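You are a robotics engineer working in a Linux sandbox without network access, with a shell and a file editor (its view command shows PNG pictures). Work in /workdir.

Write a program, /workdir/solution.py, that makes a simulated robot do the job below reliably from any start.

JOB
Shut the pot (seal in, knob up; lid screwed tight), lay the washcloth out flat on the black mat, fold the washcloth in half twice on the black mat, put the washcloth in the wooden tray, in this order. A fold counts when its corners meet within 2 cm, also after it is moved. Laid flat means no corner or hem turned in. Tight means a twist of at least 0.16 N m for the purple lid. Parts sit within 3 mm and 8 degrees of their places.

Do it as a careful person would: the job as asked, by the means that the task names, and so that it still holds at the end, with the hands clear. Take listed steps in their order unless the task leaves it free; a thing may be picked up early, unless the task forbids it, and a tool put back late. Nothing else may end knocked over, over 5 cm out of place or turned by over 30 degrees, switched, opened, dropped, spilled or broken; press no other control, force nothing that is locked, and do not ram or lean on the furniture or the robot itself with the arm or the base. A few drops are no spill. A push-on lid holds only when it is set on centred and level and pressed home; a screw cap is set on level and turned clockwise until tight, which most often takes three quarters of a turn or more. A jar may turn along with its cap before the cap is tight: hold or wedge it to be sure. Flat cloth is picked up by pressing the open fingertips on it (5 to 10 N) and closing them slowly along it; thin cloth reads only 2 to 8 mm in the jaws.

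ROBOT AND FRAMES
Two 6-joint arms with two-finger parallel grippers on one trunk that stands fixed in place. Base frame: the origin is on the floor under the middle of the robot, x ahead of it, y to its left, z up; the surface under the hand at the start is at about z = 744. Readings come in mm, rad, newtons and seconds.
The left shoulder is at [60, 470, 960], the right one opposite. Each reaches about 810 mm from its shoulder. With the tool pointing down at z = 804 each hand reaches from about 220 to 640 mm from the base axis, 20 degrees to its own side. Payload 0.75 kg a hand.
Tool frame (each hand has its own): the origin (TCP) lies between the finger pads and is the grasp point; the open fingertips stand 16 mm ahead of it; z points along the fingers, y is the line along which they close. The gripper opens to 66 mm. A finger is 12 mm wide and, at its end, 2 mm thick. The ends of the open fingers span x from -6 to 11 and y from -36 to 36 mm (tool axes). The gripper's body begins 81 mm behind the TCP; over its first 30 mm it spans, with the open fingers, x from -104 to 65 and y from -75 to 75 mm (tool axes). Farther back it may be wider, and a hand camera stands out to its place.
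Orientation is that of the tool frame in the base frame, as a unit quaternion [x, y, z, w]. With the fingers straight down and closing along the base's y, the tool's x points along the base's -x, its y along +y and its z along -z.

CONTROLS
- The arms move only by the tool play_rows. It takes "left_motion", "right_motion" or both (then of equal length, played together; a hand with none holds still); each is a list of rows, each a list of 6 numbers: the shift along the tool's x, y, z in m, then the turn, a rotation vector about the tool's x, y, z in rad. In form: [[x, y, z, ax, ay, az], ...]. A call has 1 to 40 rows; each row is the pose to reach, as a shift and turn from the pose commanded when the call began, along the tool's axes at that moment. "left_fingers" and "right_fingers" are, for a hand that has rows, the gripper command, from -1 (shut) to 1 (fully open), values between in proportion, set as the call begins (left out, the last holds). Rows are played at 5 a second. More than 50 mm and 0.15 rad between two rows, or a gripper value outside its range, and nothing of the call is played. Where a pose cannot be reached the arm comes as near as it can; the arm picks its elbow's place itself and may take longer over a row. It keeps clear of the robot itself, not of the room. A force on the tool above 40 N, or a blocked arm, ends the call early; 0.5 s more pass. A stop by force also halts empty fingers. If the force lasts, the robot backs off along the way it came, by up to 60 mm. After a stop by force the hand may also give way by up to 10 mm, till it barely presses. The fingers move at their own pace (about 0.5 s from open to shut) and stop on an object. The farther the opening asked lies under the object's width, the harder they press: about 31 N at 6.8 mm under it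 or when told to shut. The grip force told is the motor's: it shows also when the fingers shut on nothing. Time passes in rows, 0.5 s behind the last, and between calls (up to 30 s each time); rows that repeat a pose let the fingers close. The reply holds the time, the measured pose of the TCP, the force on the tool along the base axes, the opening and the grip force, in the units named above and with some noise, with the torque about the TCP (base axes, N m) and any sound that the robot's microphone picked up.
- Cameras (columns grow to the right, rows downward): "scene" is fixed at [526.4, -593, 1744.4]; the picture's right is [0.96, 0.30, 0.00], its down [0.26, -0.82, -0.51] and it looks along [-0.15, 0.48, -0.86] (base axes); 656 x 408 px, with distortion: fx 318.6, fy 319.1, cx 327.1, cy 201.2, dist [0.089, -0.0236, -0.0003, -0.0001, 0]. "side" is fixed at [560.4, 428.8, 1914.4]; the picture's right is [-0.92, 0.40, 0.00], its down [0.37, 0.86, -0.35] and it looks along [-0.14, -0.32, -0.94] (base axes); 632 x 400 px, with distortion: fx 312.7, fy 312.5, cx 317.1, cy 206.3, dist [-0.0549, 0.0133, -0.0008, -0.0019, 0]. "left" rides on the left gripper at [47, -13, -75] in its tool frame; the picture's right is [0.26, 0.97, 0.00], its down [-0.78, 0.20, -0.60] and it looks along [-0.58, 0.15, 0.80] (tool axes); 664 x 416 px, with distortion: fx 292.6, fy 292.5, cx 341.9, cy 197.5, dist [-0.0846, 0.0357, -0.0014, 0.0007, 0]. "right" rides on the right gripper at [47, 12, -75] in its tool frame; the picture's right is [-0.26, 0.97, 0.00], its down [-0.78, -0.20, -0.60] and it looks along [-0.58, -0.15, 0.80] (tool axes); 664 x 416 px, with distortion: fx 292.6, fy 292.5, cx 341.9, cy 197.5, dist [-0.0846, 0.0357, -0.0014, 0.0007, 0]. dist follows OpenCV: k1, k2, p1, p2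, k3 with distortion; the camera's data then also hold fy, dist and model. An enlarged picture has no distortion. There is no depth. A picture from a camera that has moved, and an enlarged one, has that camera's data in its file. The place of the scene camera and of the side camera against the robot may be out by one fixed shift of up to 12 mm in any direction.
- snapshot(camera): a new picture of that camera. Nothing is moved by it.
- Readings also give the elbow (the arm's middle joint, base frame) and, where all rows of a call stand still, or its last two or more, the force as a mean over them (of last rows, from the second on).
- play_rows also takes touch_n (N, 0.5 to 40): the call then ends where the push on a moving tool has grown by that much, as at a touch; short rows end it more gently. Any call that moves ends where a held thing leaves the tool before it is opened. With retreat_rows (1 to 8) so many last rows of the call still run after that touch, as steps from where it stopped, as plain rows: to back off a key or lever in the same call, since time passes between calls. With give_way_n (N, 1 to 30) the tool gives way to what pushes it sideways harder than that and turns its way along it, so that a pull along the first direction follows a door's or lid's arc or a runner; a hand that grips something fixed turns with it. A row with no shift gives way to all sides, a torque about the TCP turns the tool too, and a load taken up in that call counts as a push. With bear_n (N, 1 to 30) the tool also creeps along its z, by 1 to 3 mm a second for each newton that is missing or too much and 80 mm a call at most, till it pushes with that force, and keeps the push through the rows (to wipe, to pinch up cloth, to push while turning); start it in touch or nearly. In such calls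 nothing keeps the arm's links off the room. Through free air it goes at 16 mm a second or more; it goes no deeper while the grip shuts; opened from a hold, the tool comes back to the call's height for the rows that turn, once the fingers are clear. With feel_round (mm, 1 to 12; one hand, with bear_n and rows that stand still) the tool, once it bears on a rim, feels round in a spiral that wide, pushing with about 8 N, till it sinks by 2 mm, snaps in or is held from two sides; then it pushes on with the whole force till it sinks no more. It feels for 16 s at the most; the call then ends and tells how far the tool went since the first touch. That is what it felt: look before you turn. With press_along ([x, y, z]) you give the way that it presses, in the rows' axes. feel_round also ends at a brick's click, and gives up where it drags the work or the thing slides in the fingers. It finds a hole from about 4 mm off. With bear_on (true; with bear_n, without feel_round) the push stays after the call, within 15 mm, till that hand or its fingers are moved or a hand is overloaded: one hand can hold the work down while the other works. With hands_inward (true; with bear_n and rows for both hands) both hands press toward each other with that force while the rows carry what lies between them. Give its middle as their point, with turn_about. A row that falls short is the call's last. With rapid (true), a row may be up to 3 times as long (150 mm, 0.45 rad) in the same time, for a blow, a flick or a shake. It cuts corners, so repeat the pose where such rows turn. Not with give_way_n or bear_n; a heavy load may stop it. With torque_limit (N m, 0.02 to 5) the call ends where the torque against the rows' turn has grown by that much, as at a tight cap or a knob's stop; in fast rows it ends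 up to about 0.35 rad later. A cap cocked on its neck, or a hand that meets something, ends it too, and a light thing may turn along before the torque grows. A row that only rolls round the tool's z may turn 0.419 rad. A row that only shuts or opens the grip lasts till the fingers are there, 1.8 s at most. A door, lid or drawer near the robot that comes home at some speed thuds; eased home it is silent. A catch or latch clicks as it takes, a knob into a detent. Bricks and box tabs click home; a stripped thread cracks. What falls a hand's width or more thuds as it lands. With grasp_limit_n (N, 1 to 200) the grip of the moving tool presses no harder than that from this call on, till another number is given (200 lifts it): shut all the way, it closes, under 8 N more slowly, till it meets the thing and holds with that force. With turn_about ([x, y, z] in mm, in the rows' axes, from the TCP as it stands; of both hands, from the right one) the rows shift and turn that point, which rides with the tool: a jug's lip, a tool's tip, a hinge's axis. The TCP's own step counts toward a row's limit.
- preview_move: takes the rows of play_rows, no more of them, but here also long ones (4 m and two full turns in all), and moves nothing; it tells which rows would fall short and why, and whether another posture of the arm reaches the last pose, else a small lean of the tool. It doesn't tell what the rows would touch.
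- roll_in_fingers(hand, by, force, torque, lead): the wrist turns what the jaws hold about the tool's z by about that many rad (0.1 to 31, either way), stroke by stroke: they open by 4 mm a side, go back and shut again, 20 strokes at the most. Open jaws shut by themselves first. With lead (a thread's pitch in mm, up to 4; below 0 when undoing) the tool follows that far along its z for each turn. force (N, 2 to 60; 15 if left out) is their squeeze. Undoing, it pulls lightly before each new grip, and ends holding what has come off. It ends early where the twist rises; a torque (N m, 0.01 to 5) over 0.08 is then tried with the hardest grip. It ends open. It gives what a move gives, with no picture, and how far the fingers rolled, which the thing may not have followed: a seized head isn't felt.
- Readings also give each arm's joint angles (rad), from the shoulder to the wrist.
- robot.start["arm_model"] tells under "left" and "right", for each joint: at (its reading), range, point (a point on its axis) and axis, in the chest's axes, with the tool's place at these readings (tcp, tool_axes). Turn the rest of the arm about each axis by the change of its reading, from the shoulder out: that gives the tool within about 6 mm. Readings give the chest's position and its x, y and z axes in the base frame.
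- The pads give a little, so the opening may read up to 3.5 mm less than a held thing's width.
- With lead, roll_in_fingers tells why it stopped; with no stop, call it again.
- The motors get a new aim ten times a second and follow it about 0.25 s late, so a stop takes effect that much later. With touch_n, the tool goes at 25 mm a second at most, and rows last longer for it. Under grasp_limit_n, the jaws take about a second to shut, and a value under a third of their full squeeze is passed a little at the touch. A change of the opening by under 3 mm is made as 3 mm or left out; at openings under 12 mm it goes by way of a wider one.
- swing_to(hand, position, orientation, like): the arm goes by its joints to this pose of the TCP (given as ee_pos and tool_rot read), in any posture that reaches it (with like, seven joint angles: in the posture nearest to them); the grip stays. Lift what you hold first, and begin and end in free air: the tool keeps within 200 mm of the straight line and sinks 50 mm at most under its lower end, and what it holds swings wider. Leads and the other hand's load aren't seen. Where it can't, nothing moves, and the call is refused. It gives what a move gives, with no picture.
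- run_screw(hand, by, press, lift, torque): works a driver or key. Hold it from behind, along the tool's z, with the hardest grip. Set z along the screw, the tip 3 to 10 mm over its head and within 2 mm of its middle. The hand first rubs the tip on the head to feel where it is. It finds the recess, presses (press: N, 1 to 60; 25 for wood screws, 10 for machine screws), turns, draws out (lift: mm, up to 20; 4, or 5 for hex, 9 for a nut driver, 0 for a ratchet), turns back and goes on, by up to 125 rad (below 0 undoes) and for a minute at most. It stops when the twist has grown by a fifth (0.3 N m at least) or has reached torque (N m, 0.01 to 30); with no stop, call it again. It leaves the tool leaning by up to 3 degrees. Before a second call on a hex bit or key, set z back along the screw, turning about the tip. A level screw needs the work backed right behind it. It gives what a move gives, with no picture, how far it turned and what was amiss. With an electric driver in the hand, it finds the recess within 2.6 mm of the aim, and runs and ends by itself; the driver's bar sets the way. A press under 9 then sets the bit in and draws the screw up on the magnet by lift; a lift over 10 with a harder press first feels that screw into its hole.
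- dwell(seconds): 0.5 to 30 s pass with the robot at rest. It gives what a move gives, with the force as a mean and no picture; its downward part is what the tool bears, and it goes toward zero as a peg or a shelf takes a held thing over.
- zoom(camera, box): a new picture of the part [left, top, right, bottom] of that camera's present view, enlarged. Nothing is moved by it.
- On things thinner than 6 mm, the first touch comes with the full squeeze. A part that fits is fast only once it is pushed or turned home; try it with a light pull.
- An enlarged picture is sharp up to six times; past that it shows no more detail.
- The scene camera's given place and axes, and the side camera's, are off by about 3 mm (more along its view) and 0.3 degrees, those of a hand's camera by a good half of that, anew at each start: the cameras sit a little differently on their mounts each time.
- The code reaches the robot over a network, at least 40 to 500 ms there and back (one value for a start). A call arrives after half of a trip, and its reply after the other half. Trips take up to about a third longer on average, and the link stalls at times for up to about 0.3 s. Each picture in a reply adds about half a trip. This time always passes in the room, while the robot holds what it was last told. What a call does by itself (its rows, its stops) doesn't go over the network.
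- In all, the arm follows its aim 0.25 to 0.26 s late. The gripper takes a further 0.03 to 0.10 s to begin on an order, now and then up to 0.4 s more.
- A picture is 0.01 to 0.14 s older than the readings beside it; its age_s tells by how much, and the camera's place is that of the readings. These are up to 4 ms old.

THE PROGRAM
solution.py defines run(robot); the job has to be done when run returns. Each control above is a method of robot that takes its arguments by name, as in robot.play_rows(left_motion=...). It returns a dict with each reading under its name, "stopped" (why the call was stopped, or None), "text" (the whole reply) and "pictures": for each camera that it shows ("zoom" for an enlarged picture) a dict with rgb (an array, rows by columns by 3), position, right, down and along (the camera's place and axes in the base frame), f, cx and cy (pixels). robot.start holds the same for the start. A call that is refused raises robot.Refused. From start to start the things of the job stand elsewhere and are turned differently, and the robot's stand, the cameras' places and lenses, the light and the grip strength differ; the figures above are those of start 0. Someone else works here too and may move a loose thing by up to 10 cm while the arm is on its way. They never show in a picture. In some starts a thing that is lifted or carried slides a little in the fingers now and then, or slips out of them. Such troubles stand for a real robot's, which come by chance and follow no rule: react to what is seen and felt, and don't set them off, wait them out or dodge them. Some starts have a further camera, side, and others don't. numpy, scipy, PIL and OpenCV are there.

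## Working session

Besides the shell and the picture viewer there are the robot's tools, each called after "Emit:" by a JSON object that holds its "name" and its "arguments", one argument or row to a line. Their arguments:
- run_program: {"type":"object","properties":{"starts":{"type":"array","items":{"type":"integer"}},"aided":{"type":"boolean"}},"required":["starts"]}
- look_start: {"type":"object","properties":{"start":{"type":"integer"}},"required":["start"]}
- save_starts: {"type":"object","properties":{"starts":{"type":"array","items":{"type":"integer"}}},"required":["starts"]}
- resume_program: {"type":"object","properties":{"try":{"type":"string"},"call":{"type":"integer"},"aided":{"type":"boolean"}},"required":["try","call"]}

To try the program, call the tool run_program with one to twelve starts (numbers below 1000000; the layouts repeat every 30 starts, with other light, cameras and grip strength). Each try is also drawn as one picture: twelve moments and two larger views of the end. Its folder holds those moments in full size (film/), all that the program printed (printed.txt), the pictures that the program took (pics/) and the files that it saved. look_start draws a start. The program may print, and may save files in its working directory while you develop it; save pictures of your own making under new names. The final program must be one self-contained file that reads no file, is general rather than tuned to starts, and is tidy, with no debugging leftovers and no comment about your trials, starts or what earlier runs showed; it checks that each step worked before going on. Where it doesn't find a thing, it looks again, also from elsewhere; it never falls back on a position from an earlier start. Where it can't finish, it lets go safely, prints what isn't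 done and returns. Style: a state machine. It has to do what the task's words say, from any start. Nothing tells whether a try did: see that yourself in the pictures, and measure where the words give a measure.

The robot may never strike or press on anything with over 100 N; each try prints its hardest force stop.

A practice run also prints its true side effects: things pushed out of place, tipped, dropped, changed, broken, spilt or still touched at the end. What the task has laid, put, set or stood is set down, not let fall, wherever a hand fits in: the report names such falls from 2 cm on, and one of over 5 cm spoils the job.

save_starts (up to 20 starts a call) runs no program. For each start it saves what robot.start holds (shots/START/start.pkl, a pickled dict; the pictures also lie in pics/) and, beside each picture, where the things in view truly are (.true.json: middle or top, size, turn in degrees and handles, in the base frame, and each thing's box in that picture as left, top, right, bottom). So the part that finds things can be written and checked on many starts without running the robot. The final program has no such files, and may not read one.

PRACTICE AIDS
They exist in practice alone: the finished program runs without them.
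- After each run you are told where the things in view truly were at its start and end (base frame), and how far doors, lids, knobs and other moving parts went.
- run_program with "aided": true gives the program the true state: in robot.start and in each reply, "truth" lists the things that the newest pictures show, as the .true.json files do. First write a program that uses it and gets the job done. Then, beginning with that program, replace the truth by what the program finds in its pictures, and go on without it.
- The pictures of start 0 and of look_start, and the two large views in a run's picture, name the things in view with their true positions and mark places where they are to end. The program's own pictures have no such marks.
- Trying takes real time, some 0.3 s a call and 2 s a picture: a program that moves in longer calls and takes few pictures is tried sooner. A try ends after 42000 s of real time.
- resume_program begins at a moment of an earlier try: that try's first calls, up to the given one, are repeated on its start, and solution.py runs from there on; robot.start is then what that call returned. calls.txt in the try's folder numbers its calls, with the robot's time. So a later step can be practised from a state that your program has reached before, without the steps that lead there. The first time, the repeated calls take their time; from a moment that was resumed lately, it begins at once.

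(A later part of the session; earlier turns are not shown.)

View /workdir/viz/a.png

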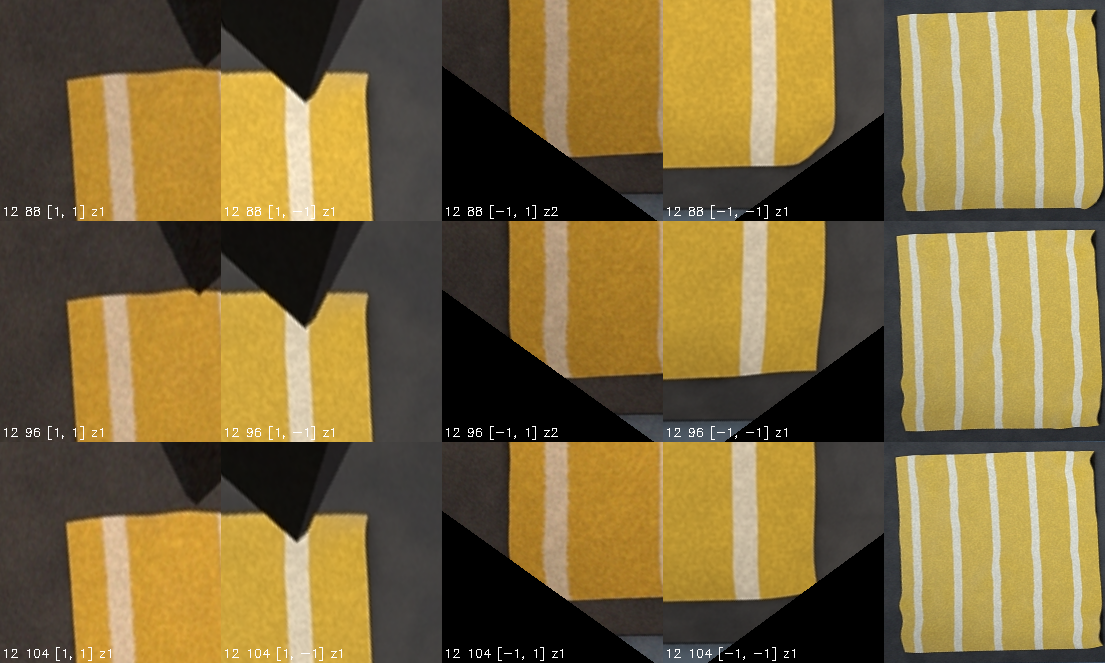

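```bash
cd /workdir && cat src/30_arm.py
```

```text
class Arm:
    """One arm: its geometry, its calibration and the play that friction gives its joints."""

    PLAY = np.array([1.2, 10.5, 6.5, 0.8, 3.2, 2.4]) / 1000
    STIFFNESS = np.array([72, 265, 227, 47, 78, 12]) * 1000.0
    # Joint offsets, sag, shoulder shift, link lengths, and the camera mount's turn and shift.
    SPREAD = np.r_[0.02, 0.015, 0.015, 0.06, 0.06, 0.08, [0.008] * 3, 10, 10, 5, 2.5, 2.5, [0.005] * 3, [1.5] * 3]
    STRETCH = 575.0
    BODY = np.array([[x, y, z] for x, y in ((-104, -35), (-104, 35), (65, -40), (65, 40), (0, -75), (0, 75))
                     for z in (-81, -140)], float)

    def __init__(self, name, start):
        model = start["arm_model"][name]
        points = np.array(model["point"], float)
        self.name = name
        self.side = 1.0 if name == LEFT else -1.0
        self.shoulder = np.array(start["chest position"]) + points[1]
        self.upper, self.fore = length(points[3] - points[1]), length(points[5] - points[3])
        self.hand = length(model["tcp"] - points[5])
        self.calibration = np.zeros(len(self.SPREAD))
        self.lag = np.zeros(6)
        self.strain = np.zeros(6)
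        self.fingers = None
        self.walls = np.full(2, np.inf)
        self.read(start)
        self.mount = self.reading.inverse() @ Picture(start["pictures"][name]).pose

    def read(self, reply):
        rotation = Rotation.from_quat(reply[self.name + "_tool_rot"]).as_matrix()
        self.reading = Pose(reply[self.name + "_ee_pos"], rotation)
        self.opening = reply[self.name + "_opening"]
        self.force = np.array(reply.get(self.name + "_mean force", reply[self.name + "_force"]))
        self.moment = np.array(reply[self.name + "_moment"])

    @property
    def pose(self):
        return self.true_pose(self.reading)

    def wrist(self, pose):
        return pose.p - self.hand * pose.R[:, 2]

    def joints(self, pose):
        """The six joint axes, and a point on each, with the tool at this pose."""
        wrist = self.wrist(pose)
        span = wrist - self.shoulder
        pitch = unit([-span[1], span[0], 0.0])
        distance = min(length(span), self.upper + self.fore - 1)
        bend = np.arccos((self.upper ** 2 + distance ** 2 - self.fore ** 2) / (2 * self.upper * distance))
        elbow = self.shoulder + self.upper * turn(-bend * pitch) @ unit(span)
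        forearm = unit(wrist - elbow)
        axes = np.array([UP, pitch, pitch, forearm, unit(np.cross(forearm, pose.R[:, 2])), pose.R[:, 2]])
        return axes, np.array([self.shoulder, self.shoulder, elbow, wrist, wrist, wrist])

    def jacobian(self, pose):
        axes, points = self.joints(pose)
        return np.hstack([axes, np.cross(axes, pose.p - points)]).T

    def true_pose(self, reading, calibration=None, joints=None):
        x = self.calibration if calibration is None else calibration
        axes, points = joints or self.joints(reading)
        load = (points[3] + reading.p) / 2
        levers = (np.cross(load - points, -UP) * axes).sum(axis=1) / 400
        angles = x[:6] + np.array([0, x[6], x[7], x[8], x[8], 0]) * levers
        p, R = reading.p, reading.R
        for axis, point, angle in zip(axes[::-1], points[::-1], angles[::-1]):
            joint = turn(axis * angle)
            p, R = point + joint @ (p - point), joint @ R
        return Pose(p + x[9:12] + x[12] * unit(points[2] - points[1]) + x[13] * axes[3], R)

    def reading_for(self, pose, rounds=3):
        reading = pose
        for _ in range(rounds):
            reading = reading @ self.true_pose(reading).inverse() @ pose
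        return reading

    def true_mount(self, calibration=None):
        x = self.calibration if calibration is None else calibration
        return self.mount.twisted(x[14:20])

    def place_picture(self, picture):
        """Gives a picture from this hand its calibrated pose."""
        if not hasattr(picture, "reading"):
            picture.reading = picture.pose @ self.mount.inverse()
        picture.tool = self.true_pose(picture.reading)
        picture.pose = picture.tool @ self.true_mount()

    def calibrate(self, pictures, mat, reaches):
        """Fits the calibration to the mat's edges; returns how many edge points agree."""
        joints = [self.joints(picture.reading) for picture in pictures]
        for reach in reaches:
            matches = [mat.match_edge(picture, reach) for picture in pictures]

            def misses(x):
                mount = self.true_mount(x)
                return np.concatenate([match.misses(self.true_pose(match.picture.reading, x, j) @ mount)
                                       for match, j in zip(matches, joints)])

            self.calibration = robust_fit(misses, self.SPREAD, self.calibration, max(1.5, reach / 8), rounds=3)
            for picture in pictures:
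                self.place_picture(picture)
        errors = np.abs(misses(self.calibration))
        log("calibrate", self.name, len(errors), (errors < 1.5).sum(), np.median(errors).round(2), np.degrees(self.calibration[:9]), self.calibration[9:14], np.degrees(self.calibration[14:17]), self.calibration[17:])  # DEV
        return int((errors < 1.5).sum())

    def reaches(self, pose, stretch=STRETCH):
        body = pose.p + self.BODY @ pose.R.T
        if (length(self.wrist(pose) - self.shoulder) > stretch + 40
                or (body[:, :2] > self.walls - 8).any() or body[:, 2].min() < MAT_Z + 15):
            return False
        reading = self.reading_for(pose, 1)
        axes, points = self.joints(reading)
        span = points[3] - self.shoulder
        roll = np.arccos(np.clip(axes[4] @ reading.R[:, 1], -1, 1))
        bend = np.arccos(axes[3] @ axes[5])
        return (length(span) < stretch and length(span[:2]) > 120
                and points[2, 2] - self.shoulder[2] > 0.185 * self.upper
                and 0.3 < bend < 2.05 and roll < 2.8 and axes[4] @ axes[1] > 0.3)

    def balls(self):
        """Centres and radii of balls that fill the arm as it stands."""
        pose = self.pose
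        points = self.joints(pose)[1]
        chain = [(points[1], 70), (points[2], 65), (points[3], 60), (pose.p - 120 * pose.R[:, 2], 105),
                 (pose.p - 45 * pose.R[:, 2], 55), (pose.tip, 8 + self.opening / 2)]
        return [(a + (b - a) * t, r + (s - r) * t)
                for (a, r), (b, s) in zip(chain, chain[1:]) for t in np.linspace(0, 1, 8)]

    def azimuth(self, point):
        return bearing(np.asarray(point)[:2] - self.shoulder[:2])

    def roll(self, pose):
        """The hand's yaw, were it not leaning, from the arm's own heading."""
        upright = turn(tilt_of(pose.R) * unit(np.cross(pose.R[:, 2], -UP))) @ pose.R
        return wrap(bearing(-upright[:, 0]) - self.azimuth(pose.p))

    def pushing(self, pose, force):
        """The pose to aim at for the soft joints to push with this force at the fingertips of pose."""
        jacobian = self.jacobian(pose)
        torques = jacobian.T @ np.r_[np.cross(pose.tip - pose.p, force), force]
        return pose.twisted(jacobian @ (torques / self.STIFFNESS))

    @property
    def aim(self):
        """Where the hand would be if it touched nothing."""
        return self.true_pose(self.reading.twisted(self.strain))

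    @property
    def command(self):
        """What the motors were last told, as a reading."""
        free = self.reading.twisted(self.strain)
        return free.twisted(self.jacobian(free) @ self.lag)

    def rows(self, poses):
        """Rows that lead through these poses, with each joint's play taken up, and the play that is left."""
        previous, command = self.reading.twisted(self.strain), self.command
        lag, rows = self.lag, [np.zeros(6)]
        for pose in poses:
            reading = self.reading_for(pose)
            jacobian = self.jacobian(reading)
            change = np.linalg.lstsq(jacobian, previous.twist_to(reading), rcond=None)[0]
            lag = np.clip(lag + change * self.PLAY / 0.0006, -self.PLAY, self.PLAY)
            row = command.inverse() @ reading.twisted(jacobian @ lag)
            spin = rotation_vector(row.R)
            spin += 2 * np.pi * unit(spin) * np.round((rows[-1][3:] - spin) @ unit(spin) / (2 * np.pi))
            step = np.r_[row.p / 1000, spin] - rows[-1]
            rows.append(rows[-1] + step / max(1, length(step[:3]) / 0.049, length(step[3:]) / 0.147))
            previous = reading
        return np.round(rows[1:], 5).tolist(), lag


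class Rig:
    """The robot: calibrated moves and pictures."""

    def __init__(self, robot):
        self.robot = robot
        self.left, self.right = Arm(LEFT, robot.start), Arm(RIGHT, robot.start)
        self.arms = (self.left, self.right)
        self.first = {name: Picture(data) for name, data in robot.start["pictures"].items()}
        self.fixed = {name: picture.pose for name, picture in self.first.items() if name not in (LEFT, RIGHT)}
        self.reply = robot.start

    def other(self, arm):
        return self.right if arm is self.left else self.left

    def call(self, control, **arguments):
        try:
            self.reply = getattr(self.robot, control)(**arguments)
        except self.robot.Refused as refusal:
            raise Trouble(f"{control} was refused: {refusal}") from refusal
        note_reply(control, arguments, self.reply)  # DEV
        if LEFT + "_ee_pos" in self.reply:
            for arm in self.arms:
                arm.read(self.reply)
        return self.reply

    def play(self, paths, openings=None, touching=False, **options):
        """Plays a pose a row for each arm in paths; returns why it stopped early, if it did."""
        count = max(len(path) for path in paths.values())
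        for first in range(0, count, 40):
            arguments, lags, ends = dict(options), {}, {}
            for arm, path in paths.items():
                poses = (path + path[-1:] * (count - len(path)))[first:first + 40]
                arguments[arm.name + "_motion"], lags[arm] = arm.rows(poses)
                ends[arm] = arm.reading_for(poses[-1])
                if openings and arm in openings:
                    arguments[arm.name + "_fingers"] = float(np.clip(2 * openings[arm] / FULL_OPENING - 1, -1, 1))
            reply = self.call("play_rows", **arguments)
            stopped = reply["stopped"] or next((key for key in reply if "out of reach" in key), None)
            for arm in paths:
                note_lag(arm, lags[arm], ends[arm], paths[arm], touching or stopped)  # DEV
                if not stopped:
                    arm.lag, arm.strain = lags[arm], touching * arm.reading.twist_to(ends[arm])
                elif "row's line" in stopped:
                    arm.lag = lags[arm]
                else:
                    arm.lag, arm.strain = np.zeros(6), np.zeros(6)
            if stopped:
                return stopped
        return None

    def move(self, goals, speed=170.0, rest=0, **options):
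        """Leads each arm in straight legs through its goal or list of goals, all in step."""
        legs = {arm: [arm.aim] + (goal if isinstance(goal, list) else [goal]) for arm, goal in goals.items()}
        count = max(len(stops) for stops in legs.values())
        paths = {arm: [] for arm in goals}
        for k in range(1, count):
            starts = {arm: stops[min(k - 1, len(stops) - 1)] for arm, stops in legs.items()}
            twists = {arm: starts[arm].twist_to(stops[min(k, len(stops) - 1)]) for arm, stops in legs.items()}
            rows = max(max(length(t[3:]) / (speed / 5), length(t[:3]) / 0.12) for t in twists.values())
            rows = max(1, int(np.ceil(rows)))
            for arm in goals:
                paths[arm] += [starts[arm].twisted(twists[arm] * i / rows) for i in range(1, rows + 1)]
        return self.play({arm: path + path[-1:] * rest for arm, path in paths.items()}, **options)

    def settle(self, arm, pose, tolerance=1.2, **options):
        """Moves the hand to pose and corrects what it falls short by."""
        for _ in range(3):
            stopped = self.move({arm: pose}, rest=2, **options)
            log("   settle", arm.pose.twist_to(pose)[3:], np.degrees(arm.pose.twist_to(pose)[:3]))  # DEV
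            if stopped or length(arm.pose.p - pose.p) < tolerance:
                break
        return stopped

    def press(self, arm, pose, force):
        """Presses down on what the hand meets at pose, till about that force is read."""
        asked = 0.4 * force
        for _ in range(6):
            stopped = self.move({arm: arm.pushing(pose, -asked * UP)}, speed=40, rest=2, touching=True)
            log("   press", asked, arm.force, pose.twist_to(arm.pose)[3:])  # DEV
            if stopped or force - arm.force[2] < 2.0:
                break
            asked += 0.55 * (force - arm.force[2])
        return stopped

    def ease(self, arms):
        """Takes the push off without moving the hands."""
        motions = {}
        for arm in arms:
            row = arm.command.inverse() @ arm.reading
            whole = np.r_[row.p / 1000, rotation_vector(row.R)]
            motions[arm.name + "_motion"] = [(whole * share).tolist() for share in (0.25, 0.5, 0.75, 1.0)]
            arm.lag, arm.strain = np.zeros(6), np.zeros(6)
        self.call("play_rows", **motions)

    def shut(self, arms, force=200, rows=3):
        """Shuts the fingers where they stand."""
        aims = {arm: arm.reading.twisted(arm.strain) for arm in arms}
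        self.still(arms, rows, {arm: 0 for arm in arms}, grasp_limit_n=force)
        for arm in arms:
            arm.strain = arm.reading.twist_to(aims[arm])

    def still(self, arms, rows=1, openings=None, **options):
        """Rows that stand still, to work the fingers or to bear on something."""
        for arm in arms:
            options[arm.name + "_motion"] = [[0.0] * 6] * rows
            if openings and arm in openings:
                options[arm.name + "_fingers"] = float(np.clip(2 * openings[arm] / FULL_OPENING - 1, -1, 1))
        return self.call("play_rows", **options)["stopped"]

    def look(self, camera, box=None):
        """A picture, enlarged if a box is given, with its calibrated pose."""
        if box is None:
            data = self.call("snapshot", camera=camera)["pictures"][camera]
        else:
            data = self.call("zoom", camera=camera, box=[int(round(v)) for v in box])["pictures"]["zoom"]
        picture = Picture(data, self.first[camera].table_colour)
        if camera in self.fixed:
            picture.pose = self.fixed[camera]
        else:
            getattr(self, camera).place_picture(picture)
        self.mark_hidden(camera, picture)
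        note_picture(camera, picture)  # DEV
        return picture

    def mark_hidden(self, camera, picture):
        """Marks the pixels in which the robot itself shows."""
        picture.hidden = np.zeros(picture.rgb.shape[:2], np.float32)
        for arm in self.arms:
            if arm.name != camera:
                for centre, radius in arm.balls():
                    depth = (centre - picture.pose.p) @ picture.pose.R[:, 2]
                    if depth > radius:
                        pixel = picture.project(centre).astype(int).tolist()
                        cv2.circle(picture.hidden, pixel, int(picture.focal[0] * radius / depth), 1.0, -1)
            elif arm.fingers is not None and arm.opening > FULL_OPENING / 2:
                pixels = np.indices(picture.size).T
                whole = self.first[camera].project(picture.pose.p + picture.rays(pixels), picture.pose)
                picture.hidden = np.fmax(picture.hidden, picture.sample(whole, arm.fingers))

    def look_at(self, camera, points):
        """The part of a camera's view that holds these points, enlarged."""
        first = self.first[camera]
        if camera in self.fixed:
            pose = self.fixed[camera]
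        else:
            pose = getattr(self, camera).pose @ getattr(self, camera).true_mount()
        pixels = np.clip(first.project(points, pose), 0, first.size)
        low, high = pixels.min(axis=0), pixels.max(axis=0)
        if (high - low).min() < 12:
            return self.look(camera)
        return self.look(camera, np.r_[low, high])
```

```bash
cd /workdir && cat src/40_survey.py; cat src/62_tray.py; ./rl 168 | cut -c1-170 | grep -v "hang\|start \|pinched\|shut" | head -120
```

```text
def within_reach(arm, pose):
    """The pose, drawn in towards the shoulder as far as it needs to be."""
    for _ in range(40):
        if length(arm.wrist(arm.reading_for(pose, 1)) - arm.shoulder) < arm.STRETCH - 5:
            break
        pose = pose.shifted(-10 * at_height(heading(arm.azimuth(pose.p)), 0.0))
    return pose


def lifted(arm, z):
    """The hand's pose, raised to z if it is lower."""
    here = arm.pose
    return within_reach(arm, Pose(at_height(here.p, max(here.p[2], z)), here.R))


def halfway(arm, first, second):
    """Halfway from one pose to the other, turning the way that the wrist can."""
    middle = (first.p + second.p) / 2
    yaw = arm.azimuth(middle) + (arm.roll(first) + arm.roll(second)) / 2
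    lean = unit(first.R[:, 2] + second.R[:, 2])
    return Pose(middle, tool_axes(yaw, np.arccos(-lean[2]), bearing(lean)))


def aim_pose(arm, eye, target):
    """The camera stands at eye and sees target between the open fingers."""
    sight = unit([0, 0, FINGER_TIP] - arm.mount.p)
    side = unit(np.cross(sight, np.cross([0, 1, 0], sight)))
    line = unit(target - eye)
    axes = tool_axes(bearing(line), np.arccos(-line[2])) @ np.array([np.cross(side, sight), side, sight])
    return Pose(eye - axes @ arm.mount.p, axes)


def watch_pose(arm, target, distance=540.0):
    """The camera sees target from this distance, from as steeply above as it can, just short of the fingertips."""
    target = at_height(target, MAT_Z)
    beyond = target + at_height(0.13 * distance * heading(arm.azimuth(target)), 0.0)
    for slant in np.arange(0.2, 1.3, 0.04):
        pose = aim_pose(arm, target - distance * tool_axes(arm.azimuth(target), slant)[:, 2], beyond)
        if arm.reaches(pose, arm.STRETCH - 15):
            break
    return pose


def rest_pose(arm):
    return Pose(arm.shoulder + [230, -arm.side * 30, 60], tool_axes(-arm.side * 0.15))


def park(rig, arms=None):
    """Up first, then back beside the shoulder, where no view of the table is blocked."""
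    rig.move({arm: [lifted(arm, 880), halfway(arm, lifted(arm, 880), rest_pose(arm)), rest_pose(arm)]
              for arm in arms or rig.arms}, speed=200)


# Places from the mat's middle (y to the arm's own side), height, yaw and tilt in degrees.
SURVEY_VIEWS = ((-200, 330, 990, -50, -15), (-200, 150, 1010, -25, -10), (-230, 150, 900, 10, 15),
                (-60, 160, 890, -50, 30), (20, 230, 960, -115, 20), (-120, 260, 930, -80, 0))


def finger_mask(pictures):
    """Pixels that are dark in all of a hand's pictures."""
    light = np.sort([picture.colour[..., 2] for picture in pictures], axis=0)[-2]
    return cv2.dilate((light < -0.85).astype(np.uint8), disc(5)).astype(np.float32)


def calibrate_arms(rig, mat):
    pictures = {arm: [] for arm in rig.arms}
    for x, y, z, yaw, tilt in SURVEY_VIEWS:
        goals = {}
        for arm in rig.arms:
            place = at_height(mat.place([x, arm.side * y]), z)
            axes = tool_axes(arm.side * np.radians(yaw), np.radians(tilt), arm.azimuth(place))
            goals[arm] = within_reach(arm, Pose(place, axes))
        rig.move(goals, speed=200, rest=2)
        for arm in rig.arms:
            pictures[arm].append(rig.look(arm.name))
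    for arm in rig.arms:
        arm.fingers = finger_mask(pictures[arm])
    return all([arm.calibrate(pictures[arm], mat, (60, 40, 20, 10, 5)) > 150 for arm in rig.arms])


TRAY_HALF = np.array([168.0, 108.0])
TRAY_WALL = 11.0
TRAY_FLOOR_Z, TRAY_RIM_Z = TABLE_Z + 6, TABLE_Z + 28


def is_wood(colour):
    return (colour[..., 0] < -0.5) & (np.abs(colour[..., 1] + 0.06) < 0.085)


def find_tray(pictures, mat):
    """The tray is the rectangle of wood that has table or mat all round; None if it does not show."""
    plan, z = Plan(mat.place([30, -330]), 330, 4), TRAY_RIM_Z - 8
    seen = np.array([plan.draw(picture, z, picture.hidden) < 0.5 for picture in pictures])
    colour = np.array([plan.draw(picture, z) for picture in pictures])
    wood, bare, seen = ((mask & seen).any(axis=0).astype(np.float32)
                        for mask in (is_wood(colour), is_table(colour) | is_mat(colour), seen))

    def share(image, mask):
        total, shown = (cv2.filter2D(i, -1, mask / np.float32(mask.sum()), borderType=cv2.BORDER_CONSTANT)
                        for i in (image, seen))
        return total / np.maximum(shown, 0.3)

    offsets = Plan([0, 0], 240, plan.step).xy
    best, best_score = None, 0.7
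    for yaw in np.radians(np.arange(-90, 90, 3.0)):
        outside = (np.abs(Rectangle([0, 0], yaw).local(offsets)) - TRAY_HALF - TRAY_WALL).max(axis=2)
        score = share(wood - 2 * bare, outside < 0) + 0.5 * share(bare - wood, (outside > 0) & (outside < 20))
        if score.max() > best_score:
            best, best_score = Rectangle(plan.xy.reshape(-1, 2)[score.argmax()], yaw), score.max()
    log("tray", best and best.centre, best and np.degrees(best.yaw), best_score)  # DEV
    return best


== runs/168_start10/
TROUBLE press_seal the seal is not home
   stopped: stopped in row 37 (left hand): the torque grew by the amount asked; the commanded pose is now the measured one
REL flat 3 2 1 0 BR [658,-131,1] TR-BR [-293,-23,5] BL [634,158,1] TL-BL [-289,-22,6]
REL fold1 BR [486,-191,1] TR-BR [-4,-5,0] BL [487,101,1] TL-BL [-2,-1,0]
   stopped: stopped in row 7 (left hand): the force on the tool passed its limit at 46 N (the readings are from after the stop) (hand on th
TROUBLE fold_twice the finger did not get under the cloth
== runs/168_start13/
   stopped: stopped in row 4 (left hand): the force on the tool passed its limit at 42 N (the readings are from after the stop); the commande
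TROUBLE press_seal the seal is not home
   stopped: stopped in row 29 (left hand): the torque grew by the amount asked; the commanded pose is now the measured one
REL flat 1 0 3 2 BR [634,-144,1] TR-BR [-295,3,3] BL [643,149,6] TL-BL [-297,3,-4]
REL fold1 BR [460,-155,4] TR-BR [-2,-4,0] BL [466,140,6] TL-BL [-4,-1,-5]
REL tail BR [460,65,1] TR-BR [-9,11,0] BL [472,-22,132] TL-BL [2,2,-6]
TAIL off plan [ 0.5 -1.7] turn [-1.8 -6.8] notch [-11.5  12.5] at [454.3  68.5]
TAIL off plan [ 0.4 -0.1] turn [ 1.6 -2. ] notch [-10.8  13. ] at [454.7  68.4]
REL placed BR [460,65,1] TR-BR [-9,10,0] BL [451,62,36] TL-BL [1,-1,-6] BL-BR [-9,-3,35] ALL 37.3 xy 14.0
REL fold2 BR [460,65,1] TR-BR [-12,15,0] BL [453,72,12] TL-BL [-3,3,-8] BL-BR [-7,7,11] ALL 19.2 xy 19.2
REL clamped BR [460,65,1] TR-BR [-12,15,0] BL [459,67,13] TL-BL [-8,9,-9] BL-BR [-1,2,12] ALL 20.8 xy 19.2
REL in tray BR [511,-280,3] TR-BR [-6,18,0] BL [515,-280,13] TL-BL [-8,17,-7] BL-BR [4,0,10] ALL 22.9 xy 20.6
REL stowed BR [511,-280,3] TR-BR [-6,19,0] BL [515,-280,13] TL-BL [-8,17,-7] BL-BR [4,0,10] ALL 23.7 xy 21.5
TROUBLE stow the folds have come apart
== runs/168_start15/
   stopped: stopped in row 40 (left hand): the torque grew by the amount asked; the commanded pose is now the measured one
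REL flat 3 2 1 0 BR [641,-125,1] TR-BR [-294,-23,5] BL [623,165,1] TL-BL [-281,-27,10]
REL fold1 BR [459,-156,1] TR-BR [-3,-7,0] BL [468,135,5] TL-BL [-2,-4,-4]
REL tail BR [449,63,15] TR-BR [-9,17,3] BL [470,-22,126] TL-BL [4,-1,-10]
TAIL off plan [-9.8 18.6] turn [5.3 9.2] notch [-3.1  1.7] at [439.3  85.6]
TAIL off plan [ 1.  -1.5] turn [-2.9  1. ] notch [-1.5  1.2] at [440.8  84.6]
REL placed BR [450,65,12] TR-BR [-10,16,4] BL [435,73,40] TL-BL [4,-3,-10] BL-BR [-15,8,28] ALL 32.8 xy 18.9
REL fold2 BR [451,68,6] TR-BR [-10,15,-4] BL [438,81,9] TL-BL [1,-1,-5] BL-BR [-13,13,3] ALL 18.6 xy 18.4
REL clamped BR [452,68,6] TR-BR [-11,15,-4] BL [445,74,9] TL-BL [-6,5,-5] BL-BR [-7,6,3] ALL 19.0 xy 18.6
REL in tray BR [582,-270,4] TR-BR [-6,14,-1] BL [578,-259,9] TL-BL [-1,1,-4] BL-BR [-4,11,5] ALL 15.3 xy 15.2
REL stowed BR [585,-420,14] TR-BR [3,54,-11] BL [588,-370,7] TL-BL [1,4,-3] BL-BR [3,50,-7] ALL 55.2 xy 54.1
TROUBLE stow the cloth does not lie within the tray
== runs/168_start16/
TROUBLE look_into_pot the pot was not found
== runs/168_start18/
TROUBLE press_seal the seal is not home
   stopped: stopped in row 28 (left hand): the torque grew by the amount asked; the commanded pose is now the measured one
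   stopped: stopped in row 23 (left hand): the held thing left the tool; the commanded pose is now the measured one
TROUBLE lay the cloth slipped or the hand was stopped
TROUBLE judge_cloth from close by the cloth does not look as it did
TROUBLE judge_cloth from close by the cloth does not look as it did
TROUBLE trail from close by the cloth does not look as it did
TROUBLE judge_cloth from close by the cloth does not look as it did
== runs/168_start19/
   stopped: stopped in row 34 (left hand): the torque grew by the amount asked; the commanded pose is now the measured one
TROUBLE stretch no second corner trails
TROUBLE trail the hand did not get to the cloth
TROUBLE stretch no second corner trails
TROUBLE trail the hand did not get to the cloth
TROUBLE stretch the cloth is out of reach
== runs/168_start20/
   stopped: stopped in row 32 (left hand): the torque grew by the amount asked; the commanded pose is now the measured one
TROUBLE judge_cloth the cloth is out of reach
TROUBLE stretch the fingers closed on nothing
TROUBLE stretch from close by the cloth does not look as it did
== runs/168_start21/
   stopped: stopped in row 28 (left hand): the torque grew by the amount asked; the commanded pose is now the measured one
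REL flat 1 0 3 2 BR [620,-155,4] TR-BR [-295,12,4] BL [636,135,1] TL-BL [-297,13,0]
REL fold1 BR [458,-207,5] TR-BR [-3,-2,-4] BL [469,89,6] TL-BL [-2,0,-2]
   stopped: stopped in row 8 (left hand): the force on the tool passed its limit at 43 N (the readings are from after the stop) (hand on th
TROUBLE fold_twice the finger did not get under the cloth
REL flat 2 1 0 3 BR [636,-145,4] TR-BR [-294,0,5] BL [640,150,1] TL-BL [-297,0,0]
REL fold1 BR [459,-209,7] TR-BR [-3,-2,-6] BL [468,85,2] TL-BL [-1,2,-1]
REL tail BR [454,69,1] TR-BR [-13,7,6] BL [475,-18,136] TL-BL [-2,0,-2]
TAIL off plan [-7.4  2.6] turn [0.6 3.4] notch [-13.6  10.2] at [445.6  70.7]
TAIL off plan [ 0.5 -0.3] turn [-0.7  1.7] notch [-12.8  10.8] at [446.1  70.6]
REL placed BR [454,69,1] TR-BR [-13,7,6] BL [446,68,40] TL-BL [-2,-1,-3] BL-BR [-8,-1,39] ALL 39.8 xy 14.8
REL fold2 BR [454,69,1] TR-BR [-12,8,1] BL [449,76,4] TL-BL [-4,1,-1] BL-BR [-5,7,3] ALL 14.5 xy 14.4
== runs/168_start22/
   stopped: stopped in row 31 (left hand): the torque grew by the amount asked; the commanded pose is now the measured one
   stopped: stopped in row 4 (right hand): the held thing left the tool; the commanded pose is now the measured one
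TROUBLE trail the cloth slipped or the hand was stopped
TROUBLE judge_cloth the fingers closed on nothing
== runs/168_start25/
TROUBLE look_into_pot the pot was not found
== runs/168_start4/
   stopped: stopped in row 27 (left hand): the torque grew by the amount asked; the commanded pose is now the measured one
TROUBLE judge_cloth from close by the cloth does not look as it did
REL flat 3 2 1 0 BR [648,-151,1] TR-BR [-295,1,4] BL [652,139,4] TL-BL [-292,4,6]
REL fold1 BR [484,-205,1] TR-BR [-3,-1,0] BL [488,86,9] TL-BL [0,4,-8]
REL tail BR [497,61,13] TR-BR [-11,15,2] BL [504,-18,134] TL-BL [4,1,-10]
TAIL off plan [7.  0.4] turn [0.2 0.9] notch [-13.8  17. ] at [493.6  72.1]
TAIL off plan [-1.1  0.1] turn [0.1 0.3] notch [-13.   15.7] at [492.5  71.9]
REL placed BR [498,64,11] TR-BR [-11,13,2] BL [488,70,41] TL-BL [3,-1,-10] BL-BR [-10,6,30] ALL 32.2 xy 17.0
REL fold2 BR [500,66,6] TR-BR [-17,20,-3] BL [487,85,13] TL-BL [-1,0,-10] BL-BR [-13,19,7] ALL 26.4 xy 26.2
== runs/168_start7/
TROUBLE insert_seal the seal was not found
   stopped: stopped in row 40 (left hand): the force on the tool passed its limit at 44 N (the readings are from after the stop); the comma
   stopped: stopped in row 32 (left hand): the torque grew by the amount asked; the commanded pose is now the measured one
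REL flat 0 3 2 1 BR [658,-122,1] TR-BR [-294,-29,0] BL [632,169,1] TL-BL [-292,-32,2]
REL fold1 BR [493,-185,4] TR-BR [-4,-3,-3] BL [490,109,3] TL-BL [-1,-2,-2]
REL tail BR [523,69,5] TR-BR [-22,12,-4] BL [511,-13,133] TL-BL [0,-1,-5]
TAIL off plan [21.4 -2.7] turn [ -6.4 -47.6] notch [-24.8  11.7] at [511.6  72.6]
TAIL off plan [-0.2 -1.5] turn [  2.4 -32.3] notch [-24.8  14.9] at [511.5  71.1]
REL placed BR [523,69,4] TR-BR [-22,13,-3] BL [512,73,36] TL-BL [-1,-2,-5] BL-BR [-11,4,32] ALL 37.8 xy 25.6
REL fold2 BR [524,69,4] TR-BR [-25,16,-3] BL [513,89,3] TL-BL [-1,-4,-2] BL-BR [-11,20,-1] ALL 29.8 xy 29.7
REL clamped BR [524,68,1] TR-BR [-25,16,0] BL [517,81,4] TL-BL [-3,0,-3] BL-BR [-7,13,3] ALL 29.7 xy 29.7
REL in tray BR [594,-286,3] TR-BR [-19,21,0] BL [590,-273,6] TL-BL [-1,1,-3] BL-BR [-4,13,3] ALL 28.3 xy 28.3
REL stowed BR [594,-285,3] TR-BR [-19,20,0] BL [590,-272,6] TL-BL [-1,0,-3] BL-BR [-4,13,3] ALL 27.6 xy 27.6
```

```bash
cd /workdir && for r in 168_start10 168_start21 168_start13 168_start15 168_start4 168_start7; do echo == $r; awk '/STATE fold_twice/{p=1} p&&/landed right|carried right|stopped|shut left/{print} /REL pinched|TROUBLE/{p=0}' runs/$r/log.txt | cut -c1-260; done; grep -n "^24[0-9]\|^25[0-9]\|^26[0-9]" runs/168_start10/calls.txt | cut -c1-200 | tail -22
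```

```text
== 168_start10
[251 509s]   landed right [346.6  92.1   1.5] off [3.1 4.3 1.3] yaw 91.45 lean [ 4.7 11.6] roll 4.77 [-6.3 -8.2 10.5]
[254 513s]   carried right 2.0 [356.7  93.5  57. ] off [ 0.3 -1.6 -5. ] yaw 91.45 tilt 39.49
[257 520s]    stopped: stopped in row 7 (left hand): the force on the tool passed its limit at 46 N (the readings are from after the stop) (hand on the other arm); the commanded pose is now the measured one
[257 520s]    told: {'stopped in row 7 (left hand)': 'the force on the tool passed its limit at 46 N (the readings are from after the stop) (hand on the other arm); the commanded pose is now the measured one'}
== 168_start21
[256 438s]   landed right [323.9  74.    1.5] off [2.9 5.7 0.9] yaw 92.17 lean [4.6 8.8] roll 4.49 [ -9.6 -16.1  14.7]
[259 441s]   carried right 2.4 [334.7  80.9  53.9] off [ 0.6  1.5 -8.1] yaw 92.17 tilt 37.08
[262 447s]    stopped: stopped in row 8 (left hand): the force on the tool passed its limit at 43 N (the readings are from after the stop) (hand on the other arm); the commanded pose is now the measured one
[262 447s]    told: {'stopped in row 8 (left hand)': 'the force on the tool passed its limit at 43 N (the readings are from after the stop) (hand on the other arm); the commanded pose is now the measured one'}
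[442 753s]   landed right [323.7  73.1   1.5] off [4.4 3.6 0.8] yaw 91.88 lean [4.8 5.9] roll 4.72 [ -5.7 -12.3   7.7]
[445 756s]   carried right 2.0 [334.6  74.1  61.3] off [ 1.  -1.6 -0.7] yaw 91.88 tilt 35.78
[451 766s]   shut left 2.4 off [-1.1 -1.  -1.2]
== 168_start13
[190 304s]   landed right [325.3 128.3   1.5] off [2.8 3.9 1.5] yaw 92.09 lean [ 4.1 23.1] roll 4.43 [ -6.2 -10.6   9.7]
[193 307s]   carried right 2.0 [332.9 129.8  55.6] off [ 0.2 -1.4 -6.4] yaw 92.09 tilt 42.63
[199 317s]   shut left 2.2 off [-0.1 -1.5  0.1]
== 168_start15
[222 461s]   landed right [326.3 126.9   1.5] off [ 2.   0.9 -0.4] yaw 90.44 lean [ 4.8 23. ] roll 4.34 [-6.5 -7.6  8.4]
[225 466s]   carried right 2.3 [333.7 122.   56.4] off [-0.2 -4.1 -5.6] yaw 90.44 tilt 42.34
[231 477s]   shut left 2.3 off [-0.9 -3.3  2.4]
== 168_start4
[386 757s]   landed right [344.5  76.2   1.5] off [4.  4.5 0.7] yaw 90.0 lean [ 5.  11.5] roll 4.71 [ -7.7 -10.7  10. ]
[389 761s]   carried right 1.8 [355.6  80.3  55.6] off [-0.1  0.5 -6.4] yaw 90.0 tilt 39.06
[395 777s]   shut left 3.9 off [-3.5 -3.4  0.1]
== 168_start7
[253 425s]   landed right [348.8  97.4   1.5] off [4.7 4.8 1.7] yaw 90.05 lean [5.  8.6] roll 5.01 [ -6.6 -11.6  10.6]
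[256 429s]   carried right 2.2 [358.9 101.4  58.3] off [ 0.3 -0.3 -3.7] yaw 90.05 tilt 37.7
[262 439s]   shut left 2.5 off [-2.4 -1.7 -1.8]
248:248 503.7 s play_rows
249:249 504.0 s zoom
250:250 506.1 s play_rows
251:251 508.6 s play_rows
252:252 510.2 s play_rows
253:253 510.5 s zoom
254:254 512.8 s play_rows
255:255 515.6 s play_rows
256:256 517.3 s play_rows
257:257 519.5 s play_rows
258:258 519.9 s snapshot
259:259 521.8 s play_rows
260:260 524.0 s play_rows
261:261 525.7 s play_rows
262:262 527.1 s dwell
263:263 532.0 s play_rows
264:264 532.3 s snapshot
265:265 536.3 s play_rows
266:266 536.6 s zoom
267:267 537.2 s zoom
268:268 537.7 s zoom
269:269 539.4 s dwell
```

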